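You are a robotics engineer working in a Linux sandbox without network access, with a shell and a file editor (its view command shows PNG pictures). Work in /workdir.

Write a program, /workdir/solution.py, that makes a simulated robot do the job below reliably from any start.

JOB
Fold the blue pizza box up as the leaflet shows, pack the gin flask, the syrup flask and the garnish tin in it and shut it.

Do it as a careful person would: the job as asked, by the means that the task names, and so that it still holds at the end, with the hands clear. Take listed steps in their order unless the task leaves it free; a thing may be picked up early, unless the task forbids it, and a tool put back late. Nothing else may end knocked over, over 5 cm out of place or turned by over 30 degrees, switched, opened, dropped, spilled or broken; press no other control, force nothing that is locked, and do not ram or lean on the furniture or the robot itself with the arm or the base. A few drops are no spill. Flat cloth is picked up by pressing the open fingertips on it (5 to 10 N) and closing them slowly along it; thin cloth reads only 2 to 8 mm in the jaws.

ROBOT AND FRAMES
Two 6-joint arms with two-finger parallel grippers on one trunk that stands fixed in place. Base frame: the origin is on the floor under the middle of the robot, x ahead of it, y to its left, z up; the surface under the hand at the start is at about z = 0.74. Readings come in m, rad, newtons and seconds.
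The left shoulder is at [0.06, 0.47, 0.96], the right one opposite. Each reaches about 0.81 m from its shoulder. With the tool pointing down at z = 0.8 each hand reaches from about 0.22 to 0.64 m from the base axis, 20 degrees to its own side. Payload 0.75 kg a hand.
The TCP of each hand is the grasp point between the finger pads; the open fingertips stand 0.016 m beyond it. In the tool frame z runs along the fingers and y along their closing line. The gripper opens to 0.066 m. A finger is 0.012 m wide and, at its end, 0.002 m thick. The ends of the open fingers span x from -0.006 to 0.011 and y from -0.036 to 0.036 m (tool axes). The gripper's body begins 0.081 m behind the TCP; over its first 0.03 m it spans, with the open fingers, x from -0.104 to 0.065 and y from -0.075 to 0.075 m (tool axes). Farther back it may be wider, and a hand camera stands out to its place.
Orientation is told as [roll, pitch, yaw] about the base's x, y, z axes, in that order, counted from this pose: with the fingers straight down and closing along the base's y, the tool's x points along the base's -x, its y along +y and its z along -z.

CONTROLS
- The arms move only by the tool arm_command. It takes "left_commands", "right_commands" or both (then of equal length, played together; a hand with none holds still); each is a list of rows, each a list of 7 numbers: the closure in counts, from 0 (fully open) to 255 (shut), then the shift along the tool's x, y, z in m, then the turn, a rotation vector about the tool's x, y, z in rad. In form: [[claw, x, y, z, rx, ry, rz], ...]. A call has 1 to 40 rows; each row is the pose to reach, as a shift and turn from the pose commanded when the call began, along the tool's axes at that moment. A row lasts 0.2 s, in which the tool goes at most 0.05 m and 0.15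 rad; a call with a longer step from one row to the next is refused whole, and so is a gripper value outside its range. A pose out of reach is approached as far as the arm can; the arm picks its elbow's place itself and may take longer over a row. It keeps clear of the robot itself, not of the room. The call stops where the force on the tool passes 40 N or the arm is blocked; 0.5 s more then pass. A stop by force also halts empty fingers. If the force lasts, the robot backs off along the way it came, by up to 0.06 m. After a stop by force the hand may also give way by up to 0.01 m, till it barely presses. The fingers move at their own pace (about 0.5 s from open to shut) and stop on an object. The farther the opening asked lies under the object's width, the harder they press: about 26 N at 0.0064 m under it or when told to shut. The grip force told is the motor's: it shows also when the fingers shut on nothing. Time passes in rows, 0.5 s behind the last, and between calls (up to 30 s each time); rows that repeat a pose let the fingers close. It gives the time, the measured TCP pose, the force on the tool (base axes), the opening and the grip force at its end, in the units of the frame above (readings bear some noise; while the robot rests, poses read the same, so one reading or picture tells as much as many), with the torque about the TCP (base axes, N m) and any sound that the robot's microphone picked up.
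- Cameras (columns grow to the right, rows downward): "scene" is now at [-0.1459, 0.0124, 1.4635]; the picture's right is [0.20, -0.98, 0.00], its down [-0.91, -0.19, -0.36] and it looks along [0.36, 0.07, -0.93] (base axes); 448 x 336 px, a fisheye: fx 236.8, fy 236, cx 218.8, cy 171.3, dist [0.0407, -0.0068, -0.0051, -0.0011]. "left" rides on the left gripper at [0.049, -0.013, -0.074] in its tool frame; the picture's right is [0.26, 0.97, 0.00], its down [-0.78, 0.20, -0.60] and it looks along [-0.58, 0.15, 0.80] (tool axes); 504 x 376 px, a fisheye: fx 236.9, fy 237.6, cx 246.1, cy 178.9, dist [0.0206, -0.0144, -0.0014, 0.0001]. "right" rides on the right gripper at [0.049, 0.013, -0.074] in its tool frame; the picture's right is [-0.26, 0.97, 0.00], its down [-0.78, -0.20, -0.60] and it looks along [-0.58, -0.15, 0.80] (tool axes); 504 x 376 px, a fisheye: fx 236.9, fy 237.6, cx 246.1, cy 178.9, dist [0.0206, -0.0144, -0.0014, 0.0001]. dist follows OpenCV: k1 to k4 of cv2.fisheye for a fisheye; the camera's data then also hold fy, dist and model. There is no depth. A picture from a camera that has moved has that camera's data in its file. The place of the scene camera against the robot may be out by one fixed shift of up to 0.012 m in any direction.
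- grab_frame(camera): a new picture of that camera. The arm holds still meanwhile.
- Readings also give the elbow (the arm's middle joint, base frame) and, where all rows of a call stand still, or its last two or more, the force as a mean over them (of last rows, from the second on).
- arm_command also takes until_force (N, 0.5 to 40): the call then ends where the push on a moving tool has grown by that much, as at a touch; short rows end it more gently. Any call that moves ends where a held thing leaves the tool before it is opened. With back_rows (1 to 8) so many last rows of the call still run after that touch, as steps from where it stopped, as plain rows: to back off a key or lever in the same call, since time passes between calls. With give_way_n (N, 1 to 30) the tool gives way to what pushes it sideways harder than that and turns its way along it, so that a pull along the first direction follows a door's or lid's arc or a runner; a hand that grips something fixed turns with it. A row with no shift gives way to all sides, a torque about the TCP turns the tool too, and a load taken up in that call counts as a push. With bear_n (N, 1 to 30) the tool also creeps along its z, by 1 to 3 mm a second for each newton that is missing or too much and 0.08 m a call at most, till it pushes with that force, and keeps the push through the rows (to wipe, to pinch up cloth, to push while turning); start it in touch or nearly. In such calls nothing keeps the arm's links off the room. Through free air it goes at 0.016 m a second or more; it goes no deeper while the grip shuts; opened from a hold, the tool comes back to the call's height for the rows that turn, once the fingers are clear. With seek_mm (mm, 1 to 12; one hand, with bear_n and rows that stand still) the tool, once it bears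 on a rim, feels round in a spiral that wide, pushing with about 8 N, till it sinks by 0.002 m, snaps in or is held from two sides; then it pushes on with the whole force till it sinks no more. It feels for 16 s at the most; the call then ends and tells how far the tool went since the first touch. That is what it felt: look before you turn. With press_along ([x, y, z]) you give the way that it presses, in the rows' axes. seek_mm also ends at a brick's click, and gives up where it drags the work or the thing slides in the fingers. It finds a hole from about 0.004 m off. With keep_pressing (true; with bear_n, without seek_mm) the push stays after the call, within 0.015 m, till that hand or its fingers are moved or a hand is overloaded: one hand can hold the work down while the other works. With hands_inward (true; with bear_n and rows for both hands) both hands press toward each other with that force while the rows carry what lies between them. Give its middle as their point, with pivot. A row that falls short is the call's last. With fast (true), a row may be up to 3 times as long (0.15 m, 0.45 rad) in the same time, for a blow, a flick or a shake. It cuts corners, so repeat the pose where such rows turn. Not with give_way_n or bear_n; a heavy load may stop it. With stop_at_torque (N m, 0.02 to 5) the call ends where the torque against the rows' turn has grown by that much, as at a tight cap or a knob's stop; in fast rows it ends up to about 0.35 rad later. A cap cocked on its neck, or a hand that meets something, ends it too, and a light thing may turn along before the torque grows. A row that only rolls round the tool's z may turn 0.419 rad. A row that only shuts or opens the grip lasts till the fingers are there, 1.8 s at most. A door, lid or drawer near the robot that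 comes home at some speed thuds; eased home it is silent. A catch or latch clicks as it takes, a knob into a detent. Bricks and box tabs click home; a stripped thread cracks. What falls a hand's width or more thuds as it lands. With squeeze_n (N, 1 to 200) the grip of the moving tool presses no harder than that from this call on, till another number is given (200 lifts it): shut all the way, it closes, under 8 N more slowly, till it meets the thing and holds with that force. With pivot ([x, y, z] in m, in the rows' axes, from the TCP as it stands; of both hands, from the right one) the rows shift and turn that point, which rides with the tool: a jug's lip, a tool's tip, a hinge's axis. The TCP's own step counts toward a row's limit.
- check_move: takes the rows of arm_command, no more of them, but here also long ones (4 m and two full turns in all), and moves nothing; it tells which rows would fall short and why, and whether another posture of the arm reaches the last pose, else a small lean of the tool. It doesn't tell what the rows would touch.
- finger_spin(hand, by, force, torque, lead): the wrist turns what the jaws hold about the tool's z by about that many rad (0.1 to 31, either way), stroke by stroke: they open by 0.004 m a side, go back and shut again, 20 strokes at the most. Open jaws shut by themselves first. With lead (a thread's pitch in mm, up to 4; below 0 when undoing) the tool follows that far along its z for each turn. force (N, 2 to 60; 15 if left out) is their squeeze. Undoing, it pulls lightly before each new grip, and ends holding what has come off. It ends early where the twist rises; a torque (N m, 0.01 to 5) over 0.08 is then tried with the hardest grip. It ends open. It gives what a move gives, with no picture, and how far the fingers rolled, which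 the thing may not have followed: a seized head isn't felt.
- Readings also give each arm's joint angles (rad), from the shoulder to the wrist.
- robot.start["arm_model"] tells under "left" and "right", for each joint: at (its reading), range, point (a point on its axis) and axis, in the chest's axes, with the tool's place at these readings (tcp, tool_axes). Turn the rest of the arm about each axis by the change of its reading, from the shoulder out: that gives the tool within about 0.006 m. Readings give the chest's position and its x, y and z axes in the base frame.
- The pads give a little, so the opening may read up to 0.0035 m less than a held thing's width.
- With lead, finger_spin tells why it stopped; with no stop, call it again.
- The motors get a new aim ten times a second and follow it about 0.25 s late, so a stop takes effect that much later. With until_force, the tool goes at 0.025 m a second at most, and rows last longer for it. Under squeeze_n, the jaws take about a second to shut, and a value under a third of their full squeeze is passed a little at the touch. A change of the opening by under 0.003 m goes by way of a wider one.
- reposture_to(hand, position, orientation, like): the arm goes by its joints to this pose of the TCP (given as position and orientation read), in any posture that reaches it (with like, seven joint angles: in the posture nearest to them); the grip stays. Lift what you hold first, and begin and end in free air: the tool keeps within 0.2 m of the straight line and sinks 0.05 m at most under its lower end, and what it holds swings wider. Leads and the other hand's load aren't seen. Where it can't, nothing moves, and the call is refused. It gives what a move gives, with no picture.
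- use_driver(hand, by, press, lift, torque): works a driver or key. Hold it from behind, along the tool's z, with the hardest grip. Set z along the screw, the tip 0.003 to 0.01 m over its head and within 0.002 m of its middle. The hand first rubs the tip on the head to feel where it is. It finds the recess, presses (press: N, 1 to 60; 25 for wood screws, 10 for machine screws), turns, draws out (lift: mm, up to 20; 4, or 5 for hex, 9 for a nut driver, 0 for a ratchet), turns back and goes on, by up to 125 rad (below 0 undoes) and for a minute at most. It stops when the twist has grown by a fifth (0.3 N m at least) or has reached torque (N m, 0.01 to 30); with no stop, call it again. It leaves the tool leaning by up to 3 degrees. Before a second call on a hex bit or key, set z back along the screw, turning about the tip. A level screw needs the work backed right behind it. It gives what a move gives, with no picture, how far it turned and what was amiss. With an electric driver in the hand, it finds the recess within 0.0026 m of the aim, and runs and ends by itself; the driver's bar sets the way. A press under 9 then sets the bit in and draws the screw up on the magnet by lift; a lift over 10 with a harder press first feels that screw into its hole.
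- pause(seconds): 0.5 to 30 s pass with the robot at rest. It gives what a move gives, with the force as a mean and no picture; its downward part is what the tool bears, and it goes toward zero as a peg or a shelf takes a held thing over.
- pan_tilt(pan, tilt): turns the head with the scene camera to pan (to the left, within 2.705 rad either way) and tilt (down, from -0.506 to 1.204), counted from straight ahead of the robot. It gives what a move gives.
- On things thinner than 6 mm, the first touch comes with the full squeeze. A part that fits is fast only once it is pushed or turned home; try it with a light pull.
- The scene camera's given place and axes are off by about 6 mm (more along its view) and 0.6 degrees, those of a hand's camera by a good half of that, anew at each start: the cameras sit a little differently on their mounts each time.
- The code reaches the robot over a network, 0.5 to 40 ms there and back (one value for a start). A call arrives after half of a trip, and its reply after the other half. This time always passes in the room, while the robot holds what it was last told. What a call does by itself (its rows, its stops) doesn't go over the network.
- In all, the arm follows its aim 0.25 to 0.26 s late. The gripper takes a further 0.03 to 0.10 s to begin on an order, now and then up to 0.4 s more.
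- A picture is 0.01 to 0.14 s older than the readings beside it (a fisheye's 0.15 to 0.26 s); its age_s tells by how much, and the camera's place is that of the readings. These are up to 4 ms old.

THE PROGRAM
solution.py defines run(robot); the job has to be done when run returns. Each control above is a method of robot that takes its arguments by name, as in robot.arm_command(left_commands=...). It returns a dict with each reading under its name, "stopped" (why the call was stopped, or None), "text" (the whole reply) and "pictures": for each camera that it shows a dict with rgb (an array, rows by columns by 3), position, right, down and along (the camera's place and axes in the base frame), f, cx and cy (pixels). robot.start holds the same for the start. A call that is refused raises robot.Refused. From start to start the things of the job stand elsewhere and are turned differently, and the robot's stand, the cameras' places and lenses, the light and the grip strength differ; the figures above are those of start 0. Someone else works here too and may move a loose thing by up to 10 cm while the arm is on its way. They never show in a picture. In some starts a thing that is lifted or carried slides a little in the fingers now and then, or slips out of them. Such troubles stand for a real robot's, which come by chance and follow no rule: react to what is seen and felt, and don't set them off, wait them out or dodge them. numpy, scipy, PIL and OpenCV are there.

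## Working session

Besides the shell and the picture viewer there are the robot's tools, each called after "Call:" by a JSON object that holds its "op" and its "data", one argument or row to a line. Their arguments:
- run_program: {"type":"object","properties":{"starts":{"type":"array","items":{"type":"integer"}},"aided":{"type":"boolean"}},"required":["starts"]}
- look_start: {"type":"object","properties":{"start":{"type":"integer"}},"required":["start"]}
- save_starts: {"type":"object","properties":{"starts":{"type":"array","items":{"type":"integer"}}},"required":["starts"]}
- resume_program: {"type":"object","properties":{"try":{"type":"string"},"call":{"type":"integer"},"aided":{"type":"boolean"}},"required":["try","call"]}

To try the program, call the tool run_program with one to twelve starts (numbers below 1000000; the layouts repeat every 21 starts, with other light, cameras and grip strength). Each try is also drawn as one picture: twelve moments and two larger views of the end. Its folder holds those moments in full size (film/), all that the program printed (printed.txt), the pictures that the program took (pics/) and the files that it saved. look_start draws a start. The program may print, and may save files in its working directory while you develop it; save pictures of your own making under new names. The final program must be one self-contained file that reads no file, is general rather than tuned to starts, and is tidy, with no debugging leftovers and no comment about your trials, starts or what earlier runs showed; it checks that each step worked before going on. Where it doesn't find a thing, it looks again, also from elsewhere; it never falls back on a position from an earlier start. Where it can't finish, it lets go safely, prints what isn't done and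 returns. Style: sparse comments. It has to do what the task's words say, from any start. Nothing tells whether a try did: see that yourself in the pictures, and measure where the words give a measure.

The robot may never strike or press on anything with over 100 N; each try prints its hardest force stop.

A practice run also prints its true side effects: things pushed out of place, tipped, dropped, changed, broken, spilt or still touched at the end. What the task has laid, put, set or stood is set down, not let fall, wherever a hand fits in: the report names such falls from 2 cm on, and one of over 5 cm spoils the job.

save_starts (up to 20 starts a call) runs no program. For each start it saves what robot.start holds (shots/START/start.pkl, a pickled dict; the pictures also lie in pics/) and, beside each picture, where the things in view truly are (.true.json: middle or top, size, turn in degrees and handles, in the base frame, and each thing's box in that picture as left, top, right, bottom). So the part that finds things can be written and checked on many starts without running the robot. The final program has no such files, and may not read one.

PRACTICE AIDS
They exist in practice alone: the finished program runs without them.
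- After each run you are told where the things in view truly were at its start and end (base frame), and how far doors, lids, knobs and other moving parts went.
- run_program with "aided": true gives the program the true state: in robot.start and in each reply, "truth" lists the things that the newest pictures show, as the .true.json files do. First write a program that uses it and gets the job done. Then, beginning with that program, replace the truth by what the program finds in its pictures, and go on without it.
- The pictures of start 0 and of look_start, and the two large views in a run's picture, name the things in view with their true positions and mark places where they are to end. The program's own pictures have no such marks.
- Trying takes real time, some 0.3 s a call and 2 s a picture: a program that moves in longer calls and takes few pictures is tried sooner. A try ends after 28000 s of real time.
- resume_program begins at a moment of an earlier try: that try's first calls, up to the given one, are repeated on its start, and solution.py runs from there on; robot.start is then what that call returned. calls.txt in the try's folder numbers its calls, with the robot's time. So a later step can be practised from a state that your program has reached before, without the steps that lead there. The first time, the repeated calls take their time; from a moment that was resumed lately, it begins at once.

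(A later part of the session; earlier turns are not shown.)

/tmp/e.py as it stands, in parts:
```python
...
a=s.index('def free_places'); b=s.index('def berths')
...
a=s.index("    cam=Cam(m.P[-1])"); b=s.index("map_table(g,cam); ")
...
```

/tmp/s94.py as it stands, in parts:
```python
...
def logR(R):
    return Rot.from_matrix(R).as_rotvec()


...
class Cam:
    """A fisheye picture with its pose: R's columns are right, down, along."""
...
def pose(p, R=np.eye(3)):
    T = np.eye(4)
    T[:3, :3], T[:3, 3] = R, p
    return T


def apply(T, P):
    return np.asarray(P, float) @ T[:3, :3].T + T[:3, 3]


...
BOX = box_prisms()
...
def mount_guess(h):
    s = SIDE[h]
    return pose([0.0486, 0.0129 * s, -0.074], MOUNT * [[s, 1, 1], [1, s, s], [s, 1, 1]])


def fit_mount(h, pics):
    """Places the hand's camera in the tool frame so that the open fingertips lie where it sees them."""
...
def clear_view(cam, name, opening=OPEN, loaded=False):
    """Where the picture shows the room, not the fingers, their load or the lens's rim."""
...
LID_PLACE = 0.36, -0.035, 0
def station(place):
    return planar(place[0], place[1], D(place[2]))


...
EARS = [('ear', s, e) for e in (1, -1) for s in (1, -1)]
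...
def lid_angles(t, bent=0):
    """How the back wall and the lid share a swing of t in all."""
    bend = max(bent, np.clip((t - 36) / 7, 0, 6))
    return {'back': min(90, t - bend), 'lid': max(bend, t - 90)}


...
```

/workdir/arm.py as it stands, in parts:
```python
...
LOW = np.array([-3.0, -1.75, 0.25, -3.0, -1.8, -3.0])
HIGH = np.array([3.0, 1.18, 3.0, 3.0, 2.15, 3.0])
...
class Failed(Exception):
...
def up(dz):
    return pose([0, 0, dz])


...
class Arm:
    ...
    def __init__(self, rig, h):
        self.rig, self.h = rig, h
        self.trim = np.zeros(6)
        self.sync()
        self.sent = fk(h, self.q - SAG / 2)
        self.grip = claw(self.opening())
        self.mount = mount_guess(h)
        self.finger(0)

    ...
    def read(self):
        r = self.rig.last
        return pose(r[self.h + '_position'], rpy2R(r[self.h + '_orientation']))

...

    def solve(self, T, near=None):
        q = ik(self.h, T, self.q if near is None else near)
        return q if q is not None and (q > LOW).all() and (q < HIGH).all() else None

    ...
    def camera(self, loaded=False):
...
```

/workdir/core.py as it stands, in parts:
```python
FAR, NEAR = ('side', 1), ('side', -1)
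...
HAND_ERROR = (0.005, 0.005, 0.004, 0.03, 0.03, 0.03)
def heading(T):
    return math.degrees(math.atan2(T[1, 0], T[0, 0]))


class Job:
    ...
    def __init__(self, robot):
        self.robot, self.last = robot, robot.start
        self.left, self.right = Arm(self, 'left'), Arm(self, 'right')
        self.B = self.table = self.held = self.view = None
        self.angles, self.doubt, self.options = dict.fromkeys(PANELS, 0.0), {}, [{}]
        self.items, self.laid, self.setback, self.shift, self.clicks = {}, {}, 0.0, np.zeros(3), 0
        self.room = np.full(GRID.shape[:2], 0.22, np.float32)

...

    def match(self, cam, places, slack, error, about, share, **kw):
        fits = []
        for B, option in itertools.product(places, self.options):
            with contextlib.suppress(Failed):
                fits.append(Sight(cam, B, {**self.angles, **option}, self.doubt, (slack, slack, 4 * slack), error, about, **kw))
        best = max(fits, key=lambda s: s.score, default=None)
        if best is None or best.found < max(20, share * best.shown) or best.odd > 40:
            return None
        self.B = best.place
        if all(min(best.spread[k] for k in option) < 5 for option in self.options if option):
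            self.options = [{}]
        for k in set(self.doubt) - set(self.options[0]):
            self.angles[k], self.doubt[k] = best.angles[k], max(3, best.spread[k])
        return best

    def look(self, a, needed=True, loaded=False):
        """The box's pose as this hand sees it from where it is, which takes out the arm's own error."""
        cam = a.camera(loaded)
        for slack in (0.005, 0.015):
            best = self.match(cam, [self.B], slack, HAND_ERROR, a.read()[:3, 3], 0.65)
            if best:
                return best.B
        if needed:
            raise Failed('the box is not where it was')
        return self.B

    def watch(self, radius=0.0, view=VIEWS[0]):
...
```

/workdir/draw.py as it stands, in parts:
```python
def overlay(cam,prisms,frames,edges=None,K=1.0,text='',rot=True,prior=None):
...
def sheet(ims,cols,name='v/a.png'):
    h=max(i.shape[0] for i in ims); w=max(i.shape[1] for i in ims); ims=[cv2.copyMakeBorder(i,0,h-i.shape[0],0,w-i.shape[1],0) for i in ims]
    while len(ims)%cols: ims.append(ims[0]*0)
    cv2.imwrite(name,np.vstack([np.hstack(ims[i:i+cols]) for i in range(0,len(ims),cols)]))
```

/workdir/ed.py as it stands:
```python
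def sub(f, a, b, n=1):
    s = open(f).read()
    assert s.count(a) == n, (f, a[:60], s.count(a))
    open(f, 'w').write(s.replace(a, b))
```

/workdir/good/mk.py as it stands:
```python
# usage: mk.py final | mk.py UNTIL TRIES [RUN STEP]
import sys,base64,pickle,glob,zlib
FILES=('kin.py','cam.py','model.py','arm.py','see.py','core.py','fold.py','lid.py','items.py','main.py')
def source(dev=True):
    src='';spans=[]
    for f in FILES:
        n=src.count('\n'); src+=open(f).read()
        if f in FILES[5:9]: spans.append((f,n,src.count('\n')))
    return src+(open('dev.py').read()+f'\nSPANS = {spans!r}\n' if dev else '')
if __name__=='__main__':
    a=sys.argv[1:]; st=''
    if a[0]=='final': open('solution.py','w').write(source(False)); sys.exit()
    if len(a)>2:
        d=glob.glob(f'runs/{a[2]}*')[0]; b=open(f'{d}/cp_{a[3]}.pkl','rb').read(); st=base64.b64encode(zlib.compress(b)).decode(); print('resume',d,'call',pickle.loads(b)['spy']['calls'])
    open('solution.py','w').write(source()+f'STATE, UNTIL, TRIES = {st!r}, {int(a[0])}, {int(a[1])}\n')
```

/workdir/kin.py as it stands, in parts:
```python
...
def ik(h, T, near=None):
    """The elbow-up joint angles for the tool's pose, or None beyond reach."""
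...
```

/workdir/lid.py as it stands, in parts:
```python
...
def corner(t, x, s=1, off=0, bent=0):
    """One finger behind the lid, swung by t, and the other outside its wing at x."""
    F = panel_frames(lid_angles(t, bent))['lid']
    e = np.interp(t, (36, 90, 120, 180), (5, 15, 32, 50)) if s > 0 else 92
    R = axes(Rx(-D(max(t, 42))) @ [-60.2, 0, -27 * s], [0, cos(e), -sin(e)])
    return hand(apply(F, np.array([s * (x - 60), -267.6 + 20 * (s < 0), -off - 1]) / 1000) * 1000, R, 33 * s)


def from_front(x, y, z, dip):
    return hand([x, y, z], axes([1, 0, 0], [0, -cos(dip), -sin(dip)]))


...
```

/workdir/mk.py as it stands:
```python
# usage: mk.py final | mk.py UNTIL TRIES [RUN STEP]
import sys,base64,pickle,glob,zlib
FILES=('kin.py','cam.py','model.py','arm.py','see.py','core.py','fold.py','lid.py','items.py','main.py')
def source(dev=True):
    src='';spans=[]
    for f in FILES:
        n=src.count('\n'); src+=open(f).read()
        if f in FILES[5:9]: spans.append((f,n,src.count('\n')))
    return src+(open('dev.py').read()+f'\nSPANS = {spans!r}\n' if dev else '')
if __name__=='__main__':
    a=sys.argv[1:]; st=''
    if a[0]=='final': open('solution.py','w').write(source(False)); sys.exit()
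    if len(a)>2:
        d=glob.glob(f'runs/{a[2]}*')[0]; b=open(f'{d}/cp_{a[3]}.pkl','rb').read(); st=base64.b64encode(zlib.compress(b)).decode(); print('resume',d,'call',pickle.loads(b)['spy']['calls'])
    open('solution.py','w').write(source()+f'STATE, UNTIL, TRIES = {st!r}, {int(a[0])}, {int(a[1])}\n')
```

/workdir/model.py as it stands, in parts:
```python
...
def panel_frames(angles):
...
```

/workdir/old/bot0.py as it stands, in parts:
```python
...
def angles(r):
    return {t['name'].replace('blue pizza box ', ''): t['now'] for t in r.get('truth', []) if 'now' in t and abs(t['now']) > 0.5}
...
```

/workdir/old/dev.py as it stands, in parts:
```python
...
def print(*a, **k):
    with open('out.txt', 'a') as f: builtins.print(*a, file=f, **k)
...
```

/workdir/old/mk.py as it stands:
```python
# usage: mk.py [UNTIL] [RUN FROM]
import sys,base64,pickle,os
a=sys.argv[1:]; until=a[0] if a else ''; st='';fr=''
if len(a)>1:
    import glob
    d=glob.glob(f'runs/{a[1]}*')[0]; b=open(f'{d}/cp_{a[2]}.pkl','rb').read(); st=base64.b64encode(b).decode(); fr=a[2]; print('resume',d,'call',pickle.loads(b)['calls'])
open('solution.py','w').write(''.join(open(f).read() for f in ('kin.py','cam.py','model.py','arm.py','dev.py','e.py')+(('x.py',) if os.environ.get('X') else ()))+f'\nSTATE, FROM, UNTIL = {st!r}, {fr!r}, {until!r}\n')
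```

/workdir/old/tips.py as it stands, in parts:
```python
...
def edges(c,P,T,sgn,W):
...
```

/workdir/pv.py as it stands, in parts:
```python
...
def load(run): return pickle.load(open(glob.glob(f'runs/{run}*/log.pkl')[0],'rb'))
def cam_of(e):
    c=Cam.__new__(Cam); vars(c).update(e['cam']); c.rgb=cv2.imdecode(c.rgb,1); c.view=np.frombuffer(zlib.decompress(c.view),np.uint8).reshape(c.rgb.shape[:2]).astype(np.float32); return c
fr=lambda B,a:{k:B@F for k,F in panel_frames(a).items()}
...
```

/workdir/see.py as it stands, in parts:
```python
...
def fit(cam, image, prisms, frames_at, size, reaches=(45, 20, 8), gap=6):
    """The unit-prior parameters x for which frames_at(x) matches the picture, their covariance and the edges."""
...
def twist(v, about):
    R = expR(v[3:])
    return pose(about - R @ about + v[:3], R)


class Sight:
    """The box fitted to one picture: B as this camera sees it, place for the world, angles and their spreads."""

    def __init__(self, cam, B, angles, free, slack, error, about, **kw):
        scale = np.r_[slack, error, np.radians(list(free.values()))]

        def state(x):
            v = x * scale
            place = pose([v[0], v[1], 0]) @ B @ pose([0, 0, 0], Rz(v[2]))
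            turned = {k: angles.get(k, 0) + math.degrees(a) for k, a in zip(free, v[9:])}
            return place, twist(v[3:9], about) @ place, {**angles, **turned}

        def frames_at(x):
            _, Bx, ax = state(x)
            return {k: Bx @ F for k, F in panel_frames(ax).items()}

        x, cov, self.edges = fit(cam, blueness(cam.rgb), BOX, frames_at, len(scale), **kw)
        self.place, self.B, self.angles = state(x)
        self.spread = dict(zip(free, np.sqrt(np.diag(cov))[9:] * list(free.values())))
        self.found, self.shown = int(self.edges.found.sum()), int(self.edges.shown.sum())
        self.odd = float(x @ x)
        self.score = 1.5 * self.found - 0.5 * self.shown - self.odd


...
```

```bash
cd /workdir && grep -c "NO MATCH" runs/08[6-9]_*/out.txt runs/09[0-6]_*/out.txt 2>/dev/null | grep -v ":0"; grep -h "NO MATCH" runs/08[6-9]_*/out.txt runs/09[0-6]_*/out.txt | awk '{print $3}' | sort | uniq -c; cat > t9.py <<'E'
import sys,glob
from pv import *
for d in sorted(glob.glob('runs/08[6-9]_*/log.pkl')+glob.glob('runs/09[0-6]_*/log.pkl')):
    L=pickle.load(open(d,'rb'))
    for e in L:
        if 'args' in e and not e['fit'] and 'look' in e['where']:
            A=e['args']; c=cam_of(e)
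            out=[]
            for o in A['options']:
                try:
                    s=Sight(c,A['places'][0],{**A['angles'],**o},A['doubt'],(A['slack'],A['slack'],4*A['slack']),A['error'],A['about'],**A['kw'])
                    out.append('%d/%d odd%.0f %s'%(s.found,s.shown,s.odd,{k:round(s.angles[k]) for k in o}))
                except Failed as f: out.append(str(f))
            print(d[5:-8],e['call'],e['where'],A['slack'],out,{k:round(e['true'].get(k,0)) for k in A['options'][0]})
E
python3 t9.py; sed -n 60,118p see.py
```

```text
runs/095_start2002/out.txt:2
      2 look:89<shut:237
095_start2002 571 look:89<shut:237 0.005 ["22/150 odd2 {'back': 90, 'lid': 69}"] {'back': 90, 'lid': 74}
095_start2002 571 look:89<shut:237 0.015 ["16/149 odd1 {'back': 89, 'lid': 69}"] {'back': 90, 'lid': 74}
        self.uv = uv[i]
        self.parts = list(dict.fromkeys(p.part for p in prisms))
        self.owner = np.array([self.parts.index(p.part) for p in prisms])[source[i]]
        self.local = np.vstack([p.marks for p in prisms])[i]
        self.shifts = np.arange(-reach, reach + 0.1, 0.5)
        U = self.uv[:, None] + self.n[:, None] * np.arange(-reach - 8, reach + 8.1, 0.5)[:, None]
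        seen = sliding_window_view(sample(cam.view, U), len(STRIP), 1)[..., 6:-6].min(2) > 0.9
        match = np.einsum('idk,ik->id', sliding_window_view(sample(image, U), len(STRIP), 1), T)
        self.seen, self.match = seen, np.clip(match, 0, 1.2) * seen

    def moved(self, frames):
        M = np.array([frames[part] for part in self.parts])[self.owner]
        return ((self.cam.project(np.einsum('nij,nj->ni', M[:, :3, :3], self.local) + M[:, :3, 3]) - self.uv) * self.n).sum(1)

    def at(self, table, d):
        k = np.rint((d - self.shifts[0]) * 2).astype(int)
        return np.where((k >= 0) & (k < table.shape[1]), table[np.arange(len(table)), np.clip(k, 0, table.shape[1] - 1)], 0)

    def climb(self, J, x0, X, blurs):
        """Draws each row of X toward the matching edges near it, against a unit prior."""
        m = self.match
        peaks = np.pad(m[:, 1:-1] * (m[:, 1:-1] >= m[:, 2:]) * (m[:, 1:-1] > m[:, :-2]), ((0, 0), (1, 1))) ** 2
        for blur in blurs:
            G = np.exp(-(self.shifts[:, None] - self.shifts) ** 2 / (2 * blur ** 2))
            mass = peaks @ G
            aim = peaks * self.shifts @ G / (mass + 1e-9)
            for _ in range(3):
                d = (X - x0) @ J.T
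                w = self.at(mass / (mass + 0.15), d) / max(blur, 2.0) ** 2
                H = (J.T * w[:, None]) @ J + np.eye(len(x0))
                X = np.linalg.solve(H, ((w * (self.at(aim, d) + J @ x0)) @ J)[..., None])[..., 0]
        score = self.at(mass, (X - x0) @ J.T).sum(1) - (X ** 2).sum(1)
        return X[score.argmax()], H[score.argmax()]


def fit(cam, image, prisms, frames_at, size, reaches=(45, 20, 8), gap=6):
    """The unit-prior parameters x for which frames_at(x) matches the picture, their covariance and the edges."""
    x, rng = np.zeros(size), np.random.default_rng(0)
    for k, reach in enumerate(reaches):
        edges = Edges(cam, image, prisms, frames_at(x), reach, gap)
        J = np.array([edges.moved(frames_at(x + 0.01 * e)) * 100 for e in np.eye(size)]).T
        X = x + rng.normal(size=(60 if k < len(reaches) - 1 else 1, size)) / (1 + 2 * k)
        X[0] = x
        x, H = edges.climb(J, x, X, [b for b in (10, 6, 3.5, 2, 1.2) if b <= max(2, reach / 4)])
    d = edges.moved(frames_at(x))
    edges.found = np.max([edges.at(edges.match, d + k) for k in (-1, 0, 1)], 0) > 0.3
    edges.shown = edges.at(edges.seen, d) > 0
    return x, np.linalg.inv(H), edges


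def planar(x, y, yaw):
    return pose([x, y, TABLE], Rz(yaw))


def twist(v, about):
    R = expR(v[3:])
    return pose(about - R @ about + v[:3], R)
```

```bash
cd /workdir && cat cam.py draw.py | head -90; cat runs/097_start2023/pics/602_left.json; grep -n "LID_PLACE =\|def station\|def is_at" -A3 fold.py lid.py; sed -n 1,58p see.py
```

```text
class Cam:
    """A fisheye picture with its pose: R's columns are right, down, along."""

    def __init__(self, d):
        self.rgb = np.asarray(d['rgb'])
        self.p = np.array(d['position'], float)
        u, _, vt = np.linalg.svd(np.array([d['right'], d['down'], d['along']], float).T)
        self.R = u @ vt
        self.f = np.array([d['f'], d.get('fy', d['f'])], float)
        self.c = np.array([d['cx'], d['cy']], float)
        self.k = np.array(d.get('dist', [0, 0, 0, 0]), float)

    def bend(self, t):
        s, k = t * t, self.k
        return t * (1 + s * (k[0] + s * (k[1] + s * (k[2] + s * k[3]))))

    def pixel(self, X):
        r = np.maximum(np.hypot(X[..., 0], X[..., 1]), 1e-9)
        t = np.minimum(np.arctan2(r, X[..., 2]), 1.35)
        return X[..., :2] * (self.bend(t) / r)[..., None] * self.f + self.c

    def project(self, P):
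        return self.pixel((np.asarray(P, float) - self.p) @ self.R)

    def ray(self, uv):
        m = (np.asarray(uv, float) - self.c) / self.f
        r = np.maximum(np.linalg.norm(m, axis=-1), 1e-9)
        t = r.copy()
        for _ in range(6):
            t = np.minimum(t + r - self.bend(t), 1.4)
        return np.concatenate([m * (np.sin(t) / r)[..., None], np.cos(t)[..., None]], -1)

    def on_plane(self, uv, z):
        d = self.ray(uv) @ self.R.T
        return self.p + d * ((z - self.p[2]) / np.minimum(d[..., 2], -1e-3))[..., None]


def sample(img, uv):
    m = uv.astype(np.float32)
    return cv2.remap(img, m[..., 0], m[..., 1], cv2.INTER_LINEAR, borderMode=cv2.BORDER_CONSTANT)
def overlay(cam,prisms,frames,edges=None,K=1.0,text='',rot=True,prior=None):
    im=(255*(cam.rgb[...,::-1]/255.)**.8).astype(np.uint8); im=cv2.resize(im,None,fx=K,fy=K,interpolation=cv2.INTER_CUBIC)
    for fr,col in ((prior,(255,0,255)),(frames,(0,255,255))):
        if fr is None: continue
        P=np.vstack([apply(fr[p.part],p.marks) for p in prisms]); uv=cam.project(P); ok=cast(cam,prisms,fr,uv)[0]>np.linalg.norm(P-cam.p,axis=1)-.008
        for u in uv[ok]:
            u=np.rint((u+.5)*K-.5).astype(int)
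            if 0<=u[0]<im.shape[1] and 0<=u[1]<im.shape[0]: im[u[1],u[0]]=col
    if edges is not None:
        for u,f,s in zip(edges.uv,edges.found,edges.shown):
            if s: cv2.circle(im,tuple(np.rint((u+.5)*K-.5).astype(int).tolist()),1,(0,255,0) if f else (0,0,255),-1)
    if rot: im=cv2.rotate(im,cv2.ROTATE_180)
    cv2.putText(im,text,(3,14),0,.45,(0,255,255),1); return im
def sheet(ims,cols,name='v/a.png'):
    h=max(i.shape[0] for i in ims); w=max(i.shape[1] for i in ims); ims=[cv2.copyMakeBorder(i,0,h-i.shape[0],0,w-i.shape[1],0) for i in ims]
    while len(ims)%cols: ims.append(ims[0]*0)
    cv2.imwrite(name,np.vstack([np.hstack(ims[i:i+cols]) for i in range(0,len(ims),cols)]))
{"position": [0.3289, 0.1877, 0.8274], "right": [0.9641, 0.1381, -0.2269], "down": [0.1943, 0.2154, 0.957], "along": [0.1811, -0.9667, 0.1808], "f": 236.9, "cx": 246.1, "cy": 178.9, "fy": 237.6, "dist": [0.0206, -0.0144, -0.0014, 0.0001], "model": "fisheye", "age_s": 0.199}fold.py:8:LID_PLACE = 0.36, -0.035, 0
fold.py-9-
fold.py-10-
fold.py:11:def station(place):
fold.py-12-    return planar(place[0], place[1], D(place[2]))
fold.py-13-
fold.py-14-
fold.py:15:def is_at(g, place, within=0.015, turned=7):
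fold.py-16-    d, a = apart(g.B, station(place))
fold.py-17-    return d < within and a < D(turned)
fold.py-18-


# The open fingers' outlines in a hand camera's picture, in pixels from its centre.
FINGERS = [[(-62, -38), (-80, -44), (-190, 35), (-280, 40), (-280, 220), (-85, 220)],
           [(66, -74), (215, -45), (280, -52), (280, 220), (185, 220), (66, -48)]]
STRIP = np.arange(-8, 8.1, 0.5)
TAPER = np.exp(-STRIP ** 2 / 32) / np.exp(-STRIP ** 2 / 32).sum()


def clear_view(cam, name, opening=OPEN, loaded=False):
    """Where the picture shows the room, not the fingers, their load or the lens's rim."""
    mask = np.zeros(cam.rgb.shape[:2], np.uint8)
    cv2.circle(mask, tuple(map(int, cam.c)), 250, 1, -1)
    for finger, way in zip(FINGERS, (1, -1)) if name in SIDE else []:
        P = np.array(finger, float)
        shift = way * (OPEN - opening) * np.outer(1200 + 8 * np.maximum(P[:, 1], 0), [1, -0.22])
        cv2.fillPoly(mask, [np.int32((P + shift) * [SIDE[name], 1] + cam.c)], 0)
    if loaded:
        cv2.ellipse(mask, tuple(map(int, cam.c - [0, 20])), (85, 150), -14 * SIDE[name], 0, 360, 0, -1)
    return mask.astype(np.float32)


def blueness(rgb):
    f = cv2.GaussianBlur(rgb.astype(np.float32), (0, 0), 0.6)
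    return np.clip(5 * (f[..., 2] - f[..., 0]) / (f[..., 2] + f[..., 0] + 16), -1, 1)


def cast(cam, prisms, frames, uv):
    rays = (cam.ray(uv.reshape(-1, 2)) @ cam.R.T).astype(np.float32)
    hits = np.array([(np.full(len(rays), 8.0), -np.ones(len(rays)))] + [p.hit(frames[p.part], cam.p, rays) for p in prisms])
    first = hits[:, 0].argmin(0)
    return [v.reshape(uv.shape[:-1]) for v in (*hits[first, :, np.arange(len(rays))].T, first - 1)]


class Edges:
    """Short lines across the model's visible edges, and how well the picture matches each at each shift."""

    def __init__(self, cam, image, prisms, frames, reach, gap):
        self.cam = cam
        P = np.vstack([apply(frames[p.part], p.marks) for p in prisms])
        uv = cam.project(P)
        way = cam.project(np.vstack([apply(frames[p.part], p.marks + p.ways) for p in prisms])) - uv
        length = np.linalg.norm(way, axis=1) + 1e-9
        keep = np.diff(np.floor(np.cumsum(length) / gap), prepend=0) > 0
        keep &= sample(cv2.dilate(cam.view, np.ones((21, 21))), uv[:, None])[:, 0] > 0.5
        i = np.flatnonzero(keep)
        source = np.concatenate([[k] * len(p.marks) for k, p in enumerate(prisms)])
        if len(i):
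            depth, _, first = cast(cam, prisms, frames, uv[i])
            i = i[(depth > np.linalg.norm(P[i] - cam.p, axis=1) - 0.008) | (first == source[i]) & (prisms is BOX)]
        if not len(i):
            raise Failed('the thing is out of view')
        n = np.c_[-way[i, 1], way[i, 0]] / length[i, None]
        T = cast(cam, prisms, frames, uv[i, None] + n[:, None] * STRIP[:, None])[1]
        T = gaussian_filter1d(T, 1.6, axis=1, mode='nearest')
        T -= (T @ TAPER)[:, None]
        power = T ** 2 @ TAPER
        ok = power > min(0.3, power.max())
```

```bash
cd /workdir && cat > t10.py <<'E'
import sys,glob,json,time,copy
from pv import *
def pic(d,n):
    p=glob.glob(f'{d}/pics/{n:03d}_*.png')[0]; j=json.load(open(p[:-3]+'json')); j['rgb']=cv2.imread(p)[...,::-1].copy(); return j,p.split('_')[-1][:-4]
def cam_at(d,n):
    j,h=pic(d,n); c=Cam(j); T=pose(c.p,c.R)@np.linalg.inv(mount_guess(h))
    ps=[json.load(open(p[:-3]+'json'))|{'rgb':cv2.imread(p)[...,::-1].copy()} for p in sorted(glob.glob(f'{d}/pics/00?_{h}.png'))[:2]]
    C=T@fit_mount(h,ps); c.p,c.R=C[:3,3],C[:3,:3]; c.view=clear_view(c,h); return c,T
ANG={FAR:90,NEAR:90,'front':90,'top':82,'inner':98,'flap':95,('wing',1):88,('wing',-1):88,**{e:90 for e in EARS}}
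def moved(c,E):
    c=copy.copy(c); C=np.linalg.inv(E)@pose(c.p,c.R); c.p,c.R=C[:3,3],C[:3,:3]; return c
if __name__=='__main__':
    d='runs/097_start2023'; ims=[]; B=station(LID_PLACE)
    def go(n,ang,E=np.eye(4),**kw):
        c,T=cam_at(d,n); c=moved(c,E); t=time.time()
        s=Sight(c,B,{**ANG,**ang},{k:4 for k in ('back','lid','flap')},(.008,.008,.04),HAND_ERROR,T[:3,3],**kw)
        X=apply(np.linalg.inv(s.B),T[:3,3])
        tx='%d %d/%d odd%.0f b%.0f l%.0f f%.0f'%(n,s.found,s.shown,s.odd,s.angles['back'],s.angles['lid'],s.angles['flap'])
        print(tx,np.round((apply(E@s.B,X)-apply(s.place,X))*1000),np.round(s.place[:2,3]*1000),round(heading(s.place)),'rot',np.round(np.degrees(logR((E@s.B@np.linalg.inv(s.place))[:3,:3])),1),'%.1fs'%(time.time()-t),'hand',np.round(apply(np.linalg.inv(B),apply(T,[0.0035,0,0.016]))*1000))
        ims.append(overlay(c,BOX,fr(s.B,s.angles),None,1,tx,True,fr(B,{**ANG,**ang}))); return s
    s=go(570,{'back':46,'lid':22,('wing',1):56,('wing',-1):56}); E=s.B@np.linalg.inv(s.place)
    go(581,{**lid_angles(128),('wing',1):56,('wing',-1):56}); go(594,lid_angles(143))
    go(602,lid_angles(158)); go(602,lid_angles(158),E); go(602,lid_angles(158),reaches=(80,45,20,8))
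    go(602,lid_angles(167)); go(602,lid_angles(167),E); go(611,lid_angles(166)); go(611,lid_angles(166),E); go(644,lid_angles(166)); go(644,lid_angles(166),E)
    sheet(ims,3)
E
python3 t10.py
```

```text
570 155/176 odd33 b45 l20 f95 [ -6.   3. -14.] [344. -27.] 1 rot [ 4.5 -4.1 -1.1] 0.1s hand [ 24. 124.  48.]
581 146/153 odd15 b89 l35 f95 [-2. -2. -2.] [355. -40.] 1 rot [-2.2 -5.7  0. ] 0.1s hand [-107.  -32.  208.]
594 157/154 odd13 b90 l57 f94 [-3.  1. -4.] [352. -34.] 2 rot [ 1.5 -5.   0. ] 0.1s hand [-10. 167. 131.]
602 13/151 odd2 b90 l68 f95 [-3. -1. -1.] [352. -37.] 0 rot [ 0.5 -0.6 -0.7] 0.1s hand [-15. 122.  90.]
602 148/152 odd10 b91 l74 f91 [-12.   4. -17.] [346. -31.] 3 rot [ 4.8 -3.4 -0.9] 0.1s hand [-15. 122.  90.]
602 109/195 odd17 b97 l76 f95 [-4.  0.  2.] [350. -35.] 0 rot [-2.7 -3.6 -1.2] 0.1s hand [-15. 122.  90.]
602 79/163 odd8 b93 l79 f95 [-4. -1. -1.] [350. -37.] 0 rot [ 0.1 -3.7 -1.2] 0.1s hand [-15. 122.  90.]
602 144/153 odd8 b90 l75 f89 [-12.   4. -19.] [347. -30.] 2 rot [ 4.4 -3.5 -1.3] 0.1s hand [-15. 122.  90.]
611 64/185 odd19 b89 l76 f95 [-7. -3.  7.] [342. -42.] 0 rot [-3.2 -2.6 -2.3] 0.1s hand [-16. 159. 106.]
611 133/137 odd10 b89 l78 f93 [-12.   7. -17.] [348. -21.] 1 rot [ 5.4 -2.9 -2. ] 0.1s hand [-16. 159. 106.]
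644 63/175 odd10 b93 l80 f95 [-5.  2. -1.] [348. -31.] 1 rot [ 0.6 -3.4 -0.8] 0.1s hand [ -2. 143.  65.]
644 149/148 odd12 b87 l80 f92 [-11.   9. -17.] [344. -22.] 1 rot [ 4.5 -3.2 -2.3] 0.1s hand [ -2. 143.  65.]
```

View /workdir/v/a.png

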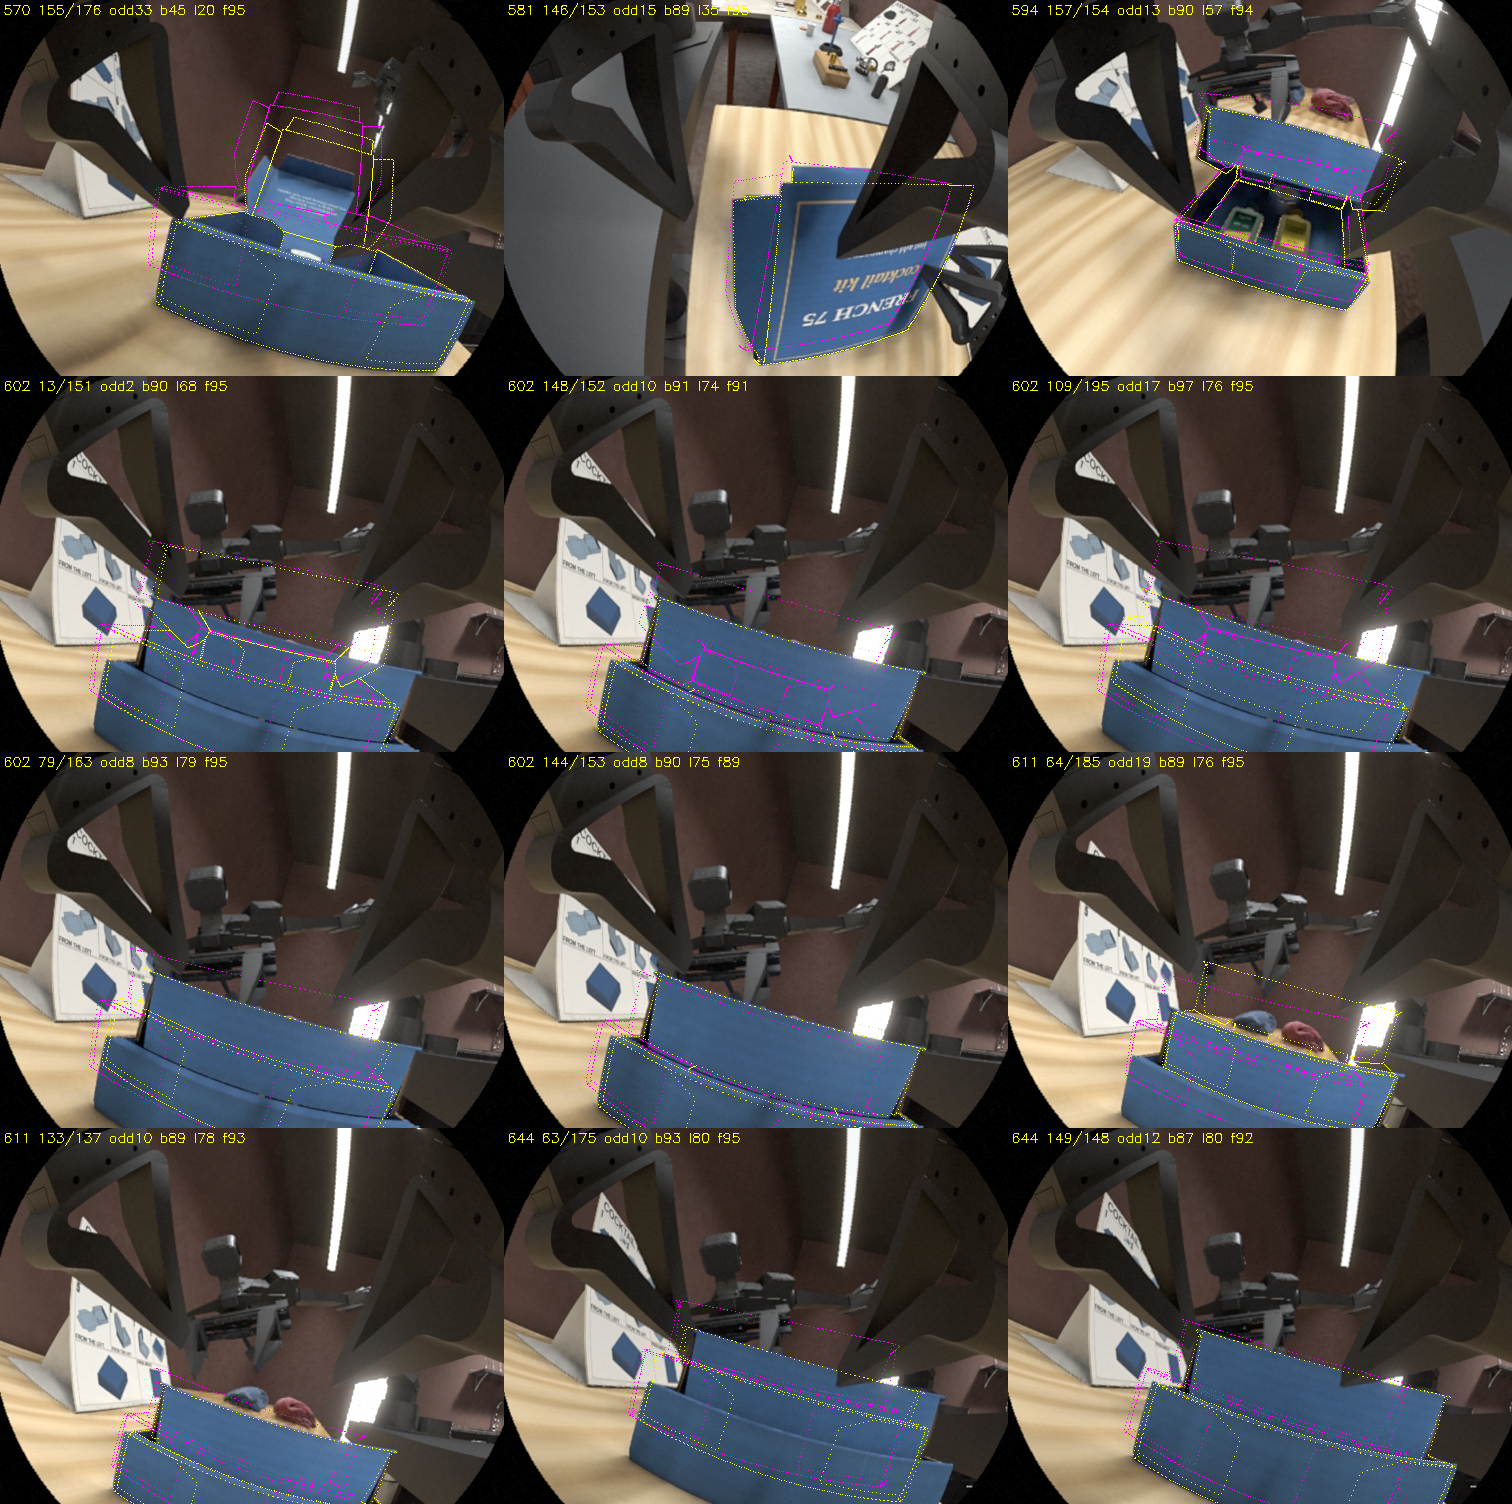

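```bash
cd /workdir && mkdir -p good/src097 && cp kin.py cam.py model.py arm.py see.py core.py fold.py lid.py items.py main.py dev.py good/src097/ && cmp solution.py good/final_097.py; cat runs/08[89]_*/printed.txt runs/093_*/printed.txt runs/097_*/printed.txt | grep -v "^The box is" | sed -E 's/[0-9.]+/N/g' | cut -c1-110 | sort | uniq -c | sort -rn; cat > t11.py <<'E'
from pv import *
def ok(h,T):
    q=ik(h,T); return q is not None and (q>LOW).all() and (q<HIGH).all()
def steer(t,out=0):
    _, y, z = apply(panel_frames({**lid_angles(t), 'flap': 102})['flap'], [0, -0.359, 0]) * 1000
    return from_front(0, y + out, max(z, 66), 25)
for yaw in (-8,0,8):
    print('yaw',yaw,'rows dx -30..30, cols dy -60..60')
    for dx in range(-30,31,15):
        row=''
        for dy in range(-60,61,10):
            B=station((LID_PLACE[0]+dx/1000,LID_PLACE[1]+dy/1000,yaw))
            r=all(ok('right',B@P) for P in (corner(158,104),corner(171,104),corner(180,108),up(.08)@corner(180,108),corner(166,110,off=45)))
            l=all(ok('left',B@P) for P in (steer(158,70),steer(158),steer(171),up(.04)@steer(171,70),from_front(0,98,30,40)))
            row+=' '+('.' if r else 'R')+('.' if l else 'L')
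        print('%4d'%dx,row)
E
python3 t11.py; cat dry.py | head -50
```

```text
      8 Could not pack the syrup flask this time: the syrup flask is out of reachN
      6 Could not shut the lid this time: the right hand cannot reach [N N N]N
      5 Could not pack the gin flask this time: the gin flask is not where it wasN
      4 Could not lay the blank ready this time: the left hand missed its holdN
      4 Could not lay the blank ready this time: stopped in row N (right hand): the force on the tool passed its limit
      3 Could not pack the syrup flask this time: the left hand missed its holdN
      2 Not done: pack the syrup flask, pack the garnish tin, tuck the wings in, shut the lid (the syrup flask is out 
      1 Not done: shut the lid (the right hand cannot reach [N N N])N
      1 Not done: pack the gin flask, pack the syrup flask, pack the garnish tin, tuck the wings in, shut the lid (the
      1 Could not shut the lid this time: the box is not where it wasN
      1 Could not shut the lid this time: stopped in row N (right hand): the force on the tool passed its limit at N N
      1 Could not pack the garnish tin this time: the left hand missed its holdN
      1 Could not lay the blank ready this time: the right hand missed its holdN
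yaw -8 rows dx -30..30, cols dy -60..60
 -30  .. .. .. .. .. .. .. .. .. .. .. .. ..
 -15  .. .. .. .. .. .. .. .. .. .. .. .. ..
   0  .. .. .. .. .. .. .. .. .. .. .. .. ..
  15  .. .. .. .. .. .. .. .. .. .. .. .. ..
  30  .. .. .. .. .. .. .. .. .. .. .. .. ..
yaw 0 rows dx -30..30, cols dy -60..60
 -30  .. .. .. .. .. .. .. .. .. .. .. .. ..
 -15  .. .. .. .. .. .. .. .. .. .. .. .. ..
   0  .. .. .. .. .. .. .. .. .. .. .. .. ..
  15  .. .. .. .. .. .. .. .. .. .. .. R. R.
  30  .. .. .. .. .. .. .. .. .. R. R. R. R.
yaw 8 rows dx -30..30, cols dy -60..60
 -30  .. .. .. .. .. .. .. .. .. .. .. .. ..
 -15  .. .. .. .. .. .. .. .. .. .. .. R. R.
   0  .. .. .. .. .. .. .. .. .. R. R. R. R.
  15  .. .. .. .. .. .. .. R. R. R. R. R. R.
  30  .. .. .. .. .. R. R. R. R. R. R. R. R.
# usage: dry.py layouts... : reach / leaflet check without the robot
import sys,pickle,time
from mk import source
from lay import layout
exec(source()+"STATE=''\n")
say=builtins.print
Failed.__init__=lambda e,*a:(Exception.__init__(e,*a),print('    FAILED',where(),*a))[0]
class Mock:
    class Refused(Exception): pass
    def __init__(s,i):
        s.start=pickle.load(open(f'shots/{i}/start.pkl','rb')); s.r=dict(s.start,text='',stopped=None); s.T,s.P=layout(i) if i<20 else (pickle.load(open('runs/080_start20/cp_1.pkl','rb'))['spy']['things'],None)
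    def arm_command(s,**kw):
        for h in SIDE:
            if h+'_commands' in kw:
                a=getattr(g,h); T=fk(h,a.q); s.r[h+'_position']=T[:3,3]; s.r[h+'_orientation']=Rot.from_matrix(T[:3,:3]@R0).as_euler('xyz'); s.r[h+'_opening']=max(.002,OPEN*(1-a.grip/255)); s.r[h+'_grasp_force']=15; s.r[h+'_joint angles']=np.insert(a.q,2,0)
        s.r['t']+=.2*len(list(kw.values())[0])+.5; s.n=getattr(s,'n',0)+1
        return dict(s.r)
    def pause(s,seconds): s.r['t']+=seconds; return dict(s.r)
plan0=Arm.plan
def plan(a,T,*r):
    out=plan0(a,T,*r); w=where()
    d=np.linalg.norm(T[:3,3]-T[:3,2]*L3-shoulder(a.h)); c=clearance(g.room-(g.room<.001),T,OPEN*(1-a.grip/255))
    if d>.592: warn[w+' far']=max(warn.get(w+' far',0),round(d*1000))
    if c<0: warn[w+' room']=min(warn.get(w+' room',0),round(c*1000))
    if np.abs(a.q[[3,5]]).max()>2.93: warn[w+' wrist']=round(np.abs(a.q[[3,5]]).max(),2)
    if abs(a.q[4])<.12: warn[w+' sing']=round(a.q[4],2)
    return out
Arm.plan=plan; Arm.pinch=lambda a,*r:a.jaws(0)
def look(g,*a,**k): g.options=[{}]; return g.B
Job.look=look; Job.watch=lambda g,*a:look(g) is not None; Job.survey=lambda g:g.park()
def spot(g,a,n): return g.items[n]
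holds=lambda a,n:True
sd=set_down
def set_down(a,T,name): sd(a,T,name); V and print('    ',a.h,name,np.round(T[:2,3]*1000),'lean %.0f'%math.degrees(math.acos(-T[2,2])))
V='-v' in sys.argv; last=int(sys.argv[sys.argv.index('-u')+1]) if '-u' in sys.argv else 99
for i in [int(x) for x in sys.argv[1:(sys.argv+['-v']).index('-u' if '-u' in sys.argv else '-v')]]:
    m=Mock(i); g=Job(m); warn={}; b=m.T['blue pizza box']; g.B=planar(*b['centre'][:2],D(b['yaw']-180)); t0=time.time()
    g.items={n:planar(*m.T[n]['centre'][:2],D(m.T[n]['yaw'])) for n in ITEMS}
    if i<20: cam=Cam(m.P[-1]); cam.view=clear_view(cam,'scene'); B=find_box(cam,g.B,{},[[0]],.05)[0]; cam.p+=(g.B-Sight(cam,B,{},{},(.008,.008,.05),(0,0,.008,0,0,0),B[:3,3],gap=3,reaches=(12,6)).B)[:3,3]; map_table(g,cam)
    else: st=pickle.load(open('runs/080_start20/cp_1.pkl','rb')); g.table,g.room=st['table'],st['room']
    g.park(); print(i)
    for what,done,step in STEPS[1:last]:
        try:
            for k in range(3):
                if not done(g): step(g); g.clicks=2*(g.clicks>0 or 'roll' in what)
            if not done(g): print('   NOT DONE',what)
            if 'ready' in what and any(in_the_way(g,n) for n in ITEMS): print('   in the way',[n for n in ITEMS if in_the_way(g,n)])
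        except Failed as e: break
    print('   t %.0f calls %d cpu %.0f'%(m.r['t'],m.n,time.time()-t0),warn)
```

```bash
cd /workdir && cat > e1.py <<'E'
from ed import sub
sub('see.py','''def fit(cam, image, prisms, frames_at, size, reaches=(45, 20, 8), gap=6):
    """The unit-prior parameters x for which frames_at(x) matches the picture, their covariance and the edges."""
    x, rng = np.zeros(size), np.random.default_rng(0)
''','''def fit(cam, image, prisms, frames_at, x, reaches=(45, 20, 8), gap=6):
    """The unit-prior parameters near x for which frames_at(x) matches the picture, their covariance and the edges."""
    size, rng = len(x), np.random.default_rng(0)
''')
sub('see.py','''    def __init__(self, cam, B, angles, free, slack, error, about, **kw):
        scale = np.r_[slack, error, np.radians(list(free.values()))]
''','''    def __init__(self, cam, B, angles, free, slack, error, about, guess=NO_ERROR, **kw):
        scale = np.r_[slack, error, np.radians(list(free.values()))]
''')
sub('see.py','''BOX, frames_at, len(scale), **kw)
        self.place, self.B, self.angles = state(x)
''','''BOX, frames_at, np.r_[0, 0, 0, guess, [0] * len(free)], **kw)
        (self.place, self.B, self.angles), self.error = state(x), x[3:9]
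''')
sub('see.py','''STRIP = np.arange''','''NO_ERROR = np.zeros(6)
STRIP = np.arange''')
sub('core.py','''    def match(self, cam, places, slack, error, about, share, **kw):
        fits = []
        for B, option in itertools.product(places, self.options):
            with contextlib.suppress(Failed):
                fits.append(Sight(cam, B, {**self.angles, **option}, self.doubt, (slack, slack, 4 * slack), error, about, **kw))
''','''    def match(self, cam, places, slack, error, about, share, guesses=(NO_ERROR,), **kw):
        fits, slack = [], (slack, slack, 4 * slack)
        for B, option, guess in itertools.product(places, self.options, guesses):
            with contextlib.suppress(Failed):
                fits.append(Sight(cam, B, {**self.angles, **option}, self.doubt, slack, error, about, guess, **kw))
''')
sub('core.py','''        cam = a.camera(loaded)
        for slack in (0.005, 0.015):
            best = self.match(cam, [self.B], slack, HAND_ERROR, a.read()[:3, 3], 0.65)
            if best:
                return best.B
        if needed:
            raise Failed('the box is not where it was')
        return self.B
''','''        cam, about, likely = a.camera(loaded), a.read()[:3, 3], a.likely_error()
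        for slack in (0.005, 0.015):
            best = self.match(cam, [self.B], slack, HAND_ERROR, about, 0.65, (NO_ERROR, likely))
            if best:
                a.errors.append((a.q, best.error))
                return best.B
        if needed:
            raise Failed('the box is not where it was')
        return twist(likely * HAND_ERROR, about) @ self.B
''')
sub('arm.py','''        self.trim = np.zeros(6)
''','''        self.trim, self.errors = np.zeros(6), []
''')
sub('arm.py','''    def solve(self, T, near=None):''','''    def likely_error(self):
        """The error of the readings that the camera showed in the nearest posture so far."""
        return min(self.errors, key=lambda seen: np.linalg.norm(seen[0] - self.q), default=(0, NO_ERROR))[1]

    def solve(self, T, near=None):''')
E
python3 e1.py; grep -n " fit(" *.py | grep -v "^solution\|^t[0-9]\|^good"; grep -n "g.match\|\.look(" fold.py items.py main.py
```

```text
e1.py:2:sub('see.py','''def fit(cam, image, prisms, frames_at, size, reaches=(45, 20, 8), gap=6):
e1.py:5:''','''def fit(cam, image, prisms, frames_at, x, reaches=(45, 20, 8), gap=6):
see.py:96:def fit(cam, image, prisms, frames_at, x, reaches=(45, 20, 8), gap=6):
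see.py:136:        x, cov, self.edges = fit(cam, blueness(cam.rgb), BOX, frames_at, np.r_[0, 0, 0, guess, [0] * len(free)], **kw)
fold.py:28:    B = g.look(a, needed=False)
fold.py:89:    B = g.look(a)
fold.py:139:    g.look(a)
fold.py:151:        B = g.look(a)
fold.py:196:        B, t0 = g.look(a), g.angles[part]
fold.py:210:    B, t = g.look(a, needed=False), 155
fold.py:227:    g.look(a)
fold.py:249:        B, t0 = g.look(a), g.angles[part] + 6 if g.angles[part] > 15 else least
fold.py:262:        g.look(a, needed=False)
fold.py:273:    B, t0 = g.look(a), g.angles['front']
fold.py:312:    B = g.look(a)
fold.py:350:    g.look(a)
fold.py:373:            B = g.look(a)
items.py:47:    box = g.angles['front'] > 80 and within(in_tray(g, name)) and g.match(cam, [g.B], 0.005, HAND_ERROR, a.read()[:3, 3], 0.65)
items.py:91:            goal = g.look(a, loaded=True) @ np.linalg.inv(B) @ goal
```

```bash
cd /workdir && grep -n "fit(" *.py | grep -v "^solution\|^t[0-9]\|^e1\|^m1"; sed -n 30,70p items.py; sed -n 228,275p see.py
```

```text
see.py:96:def fit(cam, image, prisms, frames_at, x, reaches=(45, 20, 8), gap=6):
see.py:136:        x, cov, self.edges = fit(cam, blueness(cam.rgb), BOX, frames_at, np.r_[0, 0, 0, guess, [0] * len(free)], **kw)
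see.py:258:    return state(fit(cam, tones(cam, table)['flask'], GLASS, lambda x: {0: state(x)}, 3, (20, 8), 3)[0])
        for more, goal in goals:
            if c + more < best[0]:
                best = min(best, (c + more + cost(a, goal @ G, WIDTH[name] + 0.006), (a, G, opening, goal)), key=lambda b: b[0])
    return best[1]


def in_tray(g, name):
    return np.linalg.inv(g.B) @ g.items[name]


def within(T):
    return np.abs(T[:2, 3]).max() < 0.09


def spot(g, a, name):
    """The item's pose as the hand above it sees it. In the tray it is measured against the walls, and its neighbours too."""
    cam = a.camera()
    box = g.angles['front'] > 80 and within(in_tray(g, name)) and g.match(cam, [g.B], 0.005, HAND_ERROR, a.read()[:3, 3], 0.65)
    M = up(-CARD) @ box.place @ np.linalg.inv(box.B) if box else np.eye(4)
    cam.p, cam.R = apply(M, cam.p), M[:3, :3] @ cam.R
    found = find_items(cam, g.table, near(g.items[name][:3, 3], 0.14))
    if name not in found:
        raise Failed('the %s is not where it was' % name)
    for k, T in found.items():
        if k == name or box and k in g.laid and apart(g.B @ g.laid[k], T)[0] < 0.03:
            g.items[k] = fit_tin(cam, pose(T[:3, 3], g.items.get(k, T)[:3, :3])) if 'tin' in k else fit_flask(cam, g.table, T)
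            if k in g.laid:
                g.laid[k] = in_tray(g, k)
    return np.linalg.inv(M) @ g.items[name]


def alike(A, B):
    d, turn = apart(A, B)
    return d < 0.02 and turn < D(15)


def carry(g, name, goals, arms, into_box=False):
    """Takes the item to the best goal that a hand can serve; tells whether there was one."""
    B = g.B
    for _ in range(3):
        way = plan_carry(g, name, goals, arms, into_box)
    return top, opened(1 - opened(~paper, 5), 23) > 0


def find_box(cam, B, angles, turns, radius):
    """The box's most likely places within the radius of B, one for each list of turns."""
    mask = paint([cam.on_plane(cam.project(P), TABLE) for P in box_shapes(B, angles)])
    image = from_above(cam, blueness(cam.rgb), 0)
    found = [best_match(image, mask, B[:3, 3], some, near(B[:3, 3], radius), 6) for some in turns]
    return [pose([x, y, TABLE], Rz(turn) @ B[:3, :3]) for x, y, turn, _ in found]


def find_items(cam, table, within=True, least=0.4):
    found, here, tone = {}, planar(0.4, 0, 0), tones(cam, table)
    flasks, green, pale = (from_above(cam, tone[k] * cam.view, z) for k, z in (('flask', 0.014), ('green', 0.014), ('pale', 0.022)))
    shape = paint([footprint(FLASK[:2] + FLASK[6:], here), footprint(FLASK[2:6], here)])
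    for _ in range(2):
        x, y, turn, score = best_match(flasks, shape, here[:3, 3], range(0, 360, 10), table & within)
        if score > 0.35:
            body = paint([footprint(FLASK, planar(x, y, turn))])
            gin = (green[body] > 0).sum() > 0.18 * (flasks[body] > 0).sum()
            found.setdefault('gin flask' if gin else 'syrup flask', planar(x, y, turn))
            flasks[body] = -1
    x, y, _, score = best_match(pale, paint([footprint(DISC, here)]), here[:3, 3], [0], table & within, 4)
    if score > least:
        found['garnish tin'] = planar(x, y, 0)
    return found


def fit_flask(cam, table, T):
    state = lambda x: pose([0.005 * x[0], 0.005 * x[1], 0]) @ T @ pose([0, 0, 0], Rz(x[2] * 0.1))
    return state(fit(cam, tones(cam, table)['flask'], GLASS, lambda x: {0: state(x)}, 3, (20, 8), 3)[0])


def fit_tin(cam, T):
    """Fits the two rings of the lid's label and rim, whose size also gives the distance."""
    image = np.log(cv2.GaussianBlur(cam.rgb.astype(np.float32), (0, 0), 0.7) + 20)
    ring = np.array([(cos(a), sin(a), 0) for a in range(0, 360, 12)])
    top = T[:3, 3] + [0, 0, 0.024]
    for span in 0.012, 0.002:
        x, y, k = np.stack(np.meshgrid(*[np.linspace(-span, span, 13)] * 3)).reshape(3, -1)
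        P = top + np.c_[x, y, 0 * x] + np.outer(2 * k, (top - cam.p) / np.linalg.norm(top - cam.p))
        at = lambda r: sample(image, cam.project(P[:, None] + r * ring))
        edge = lambda r: np.tanh(np.linalg.norm(at(r - 0.0012) - at(r + 0.0012), axis=2) / 0.5).mean(1)
        top = P[np.argmax(edge(0.0184) + edge(0.0235) - 0.03 * ((P[:, 2] - TABLE - 0.024) / 0.008) ** 2)]
    return pose(top - [0, 0, 0.024], T[:3, :3])


def face_points(outline):
```

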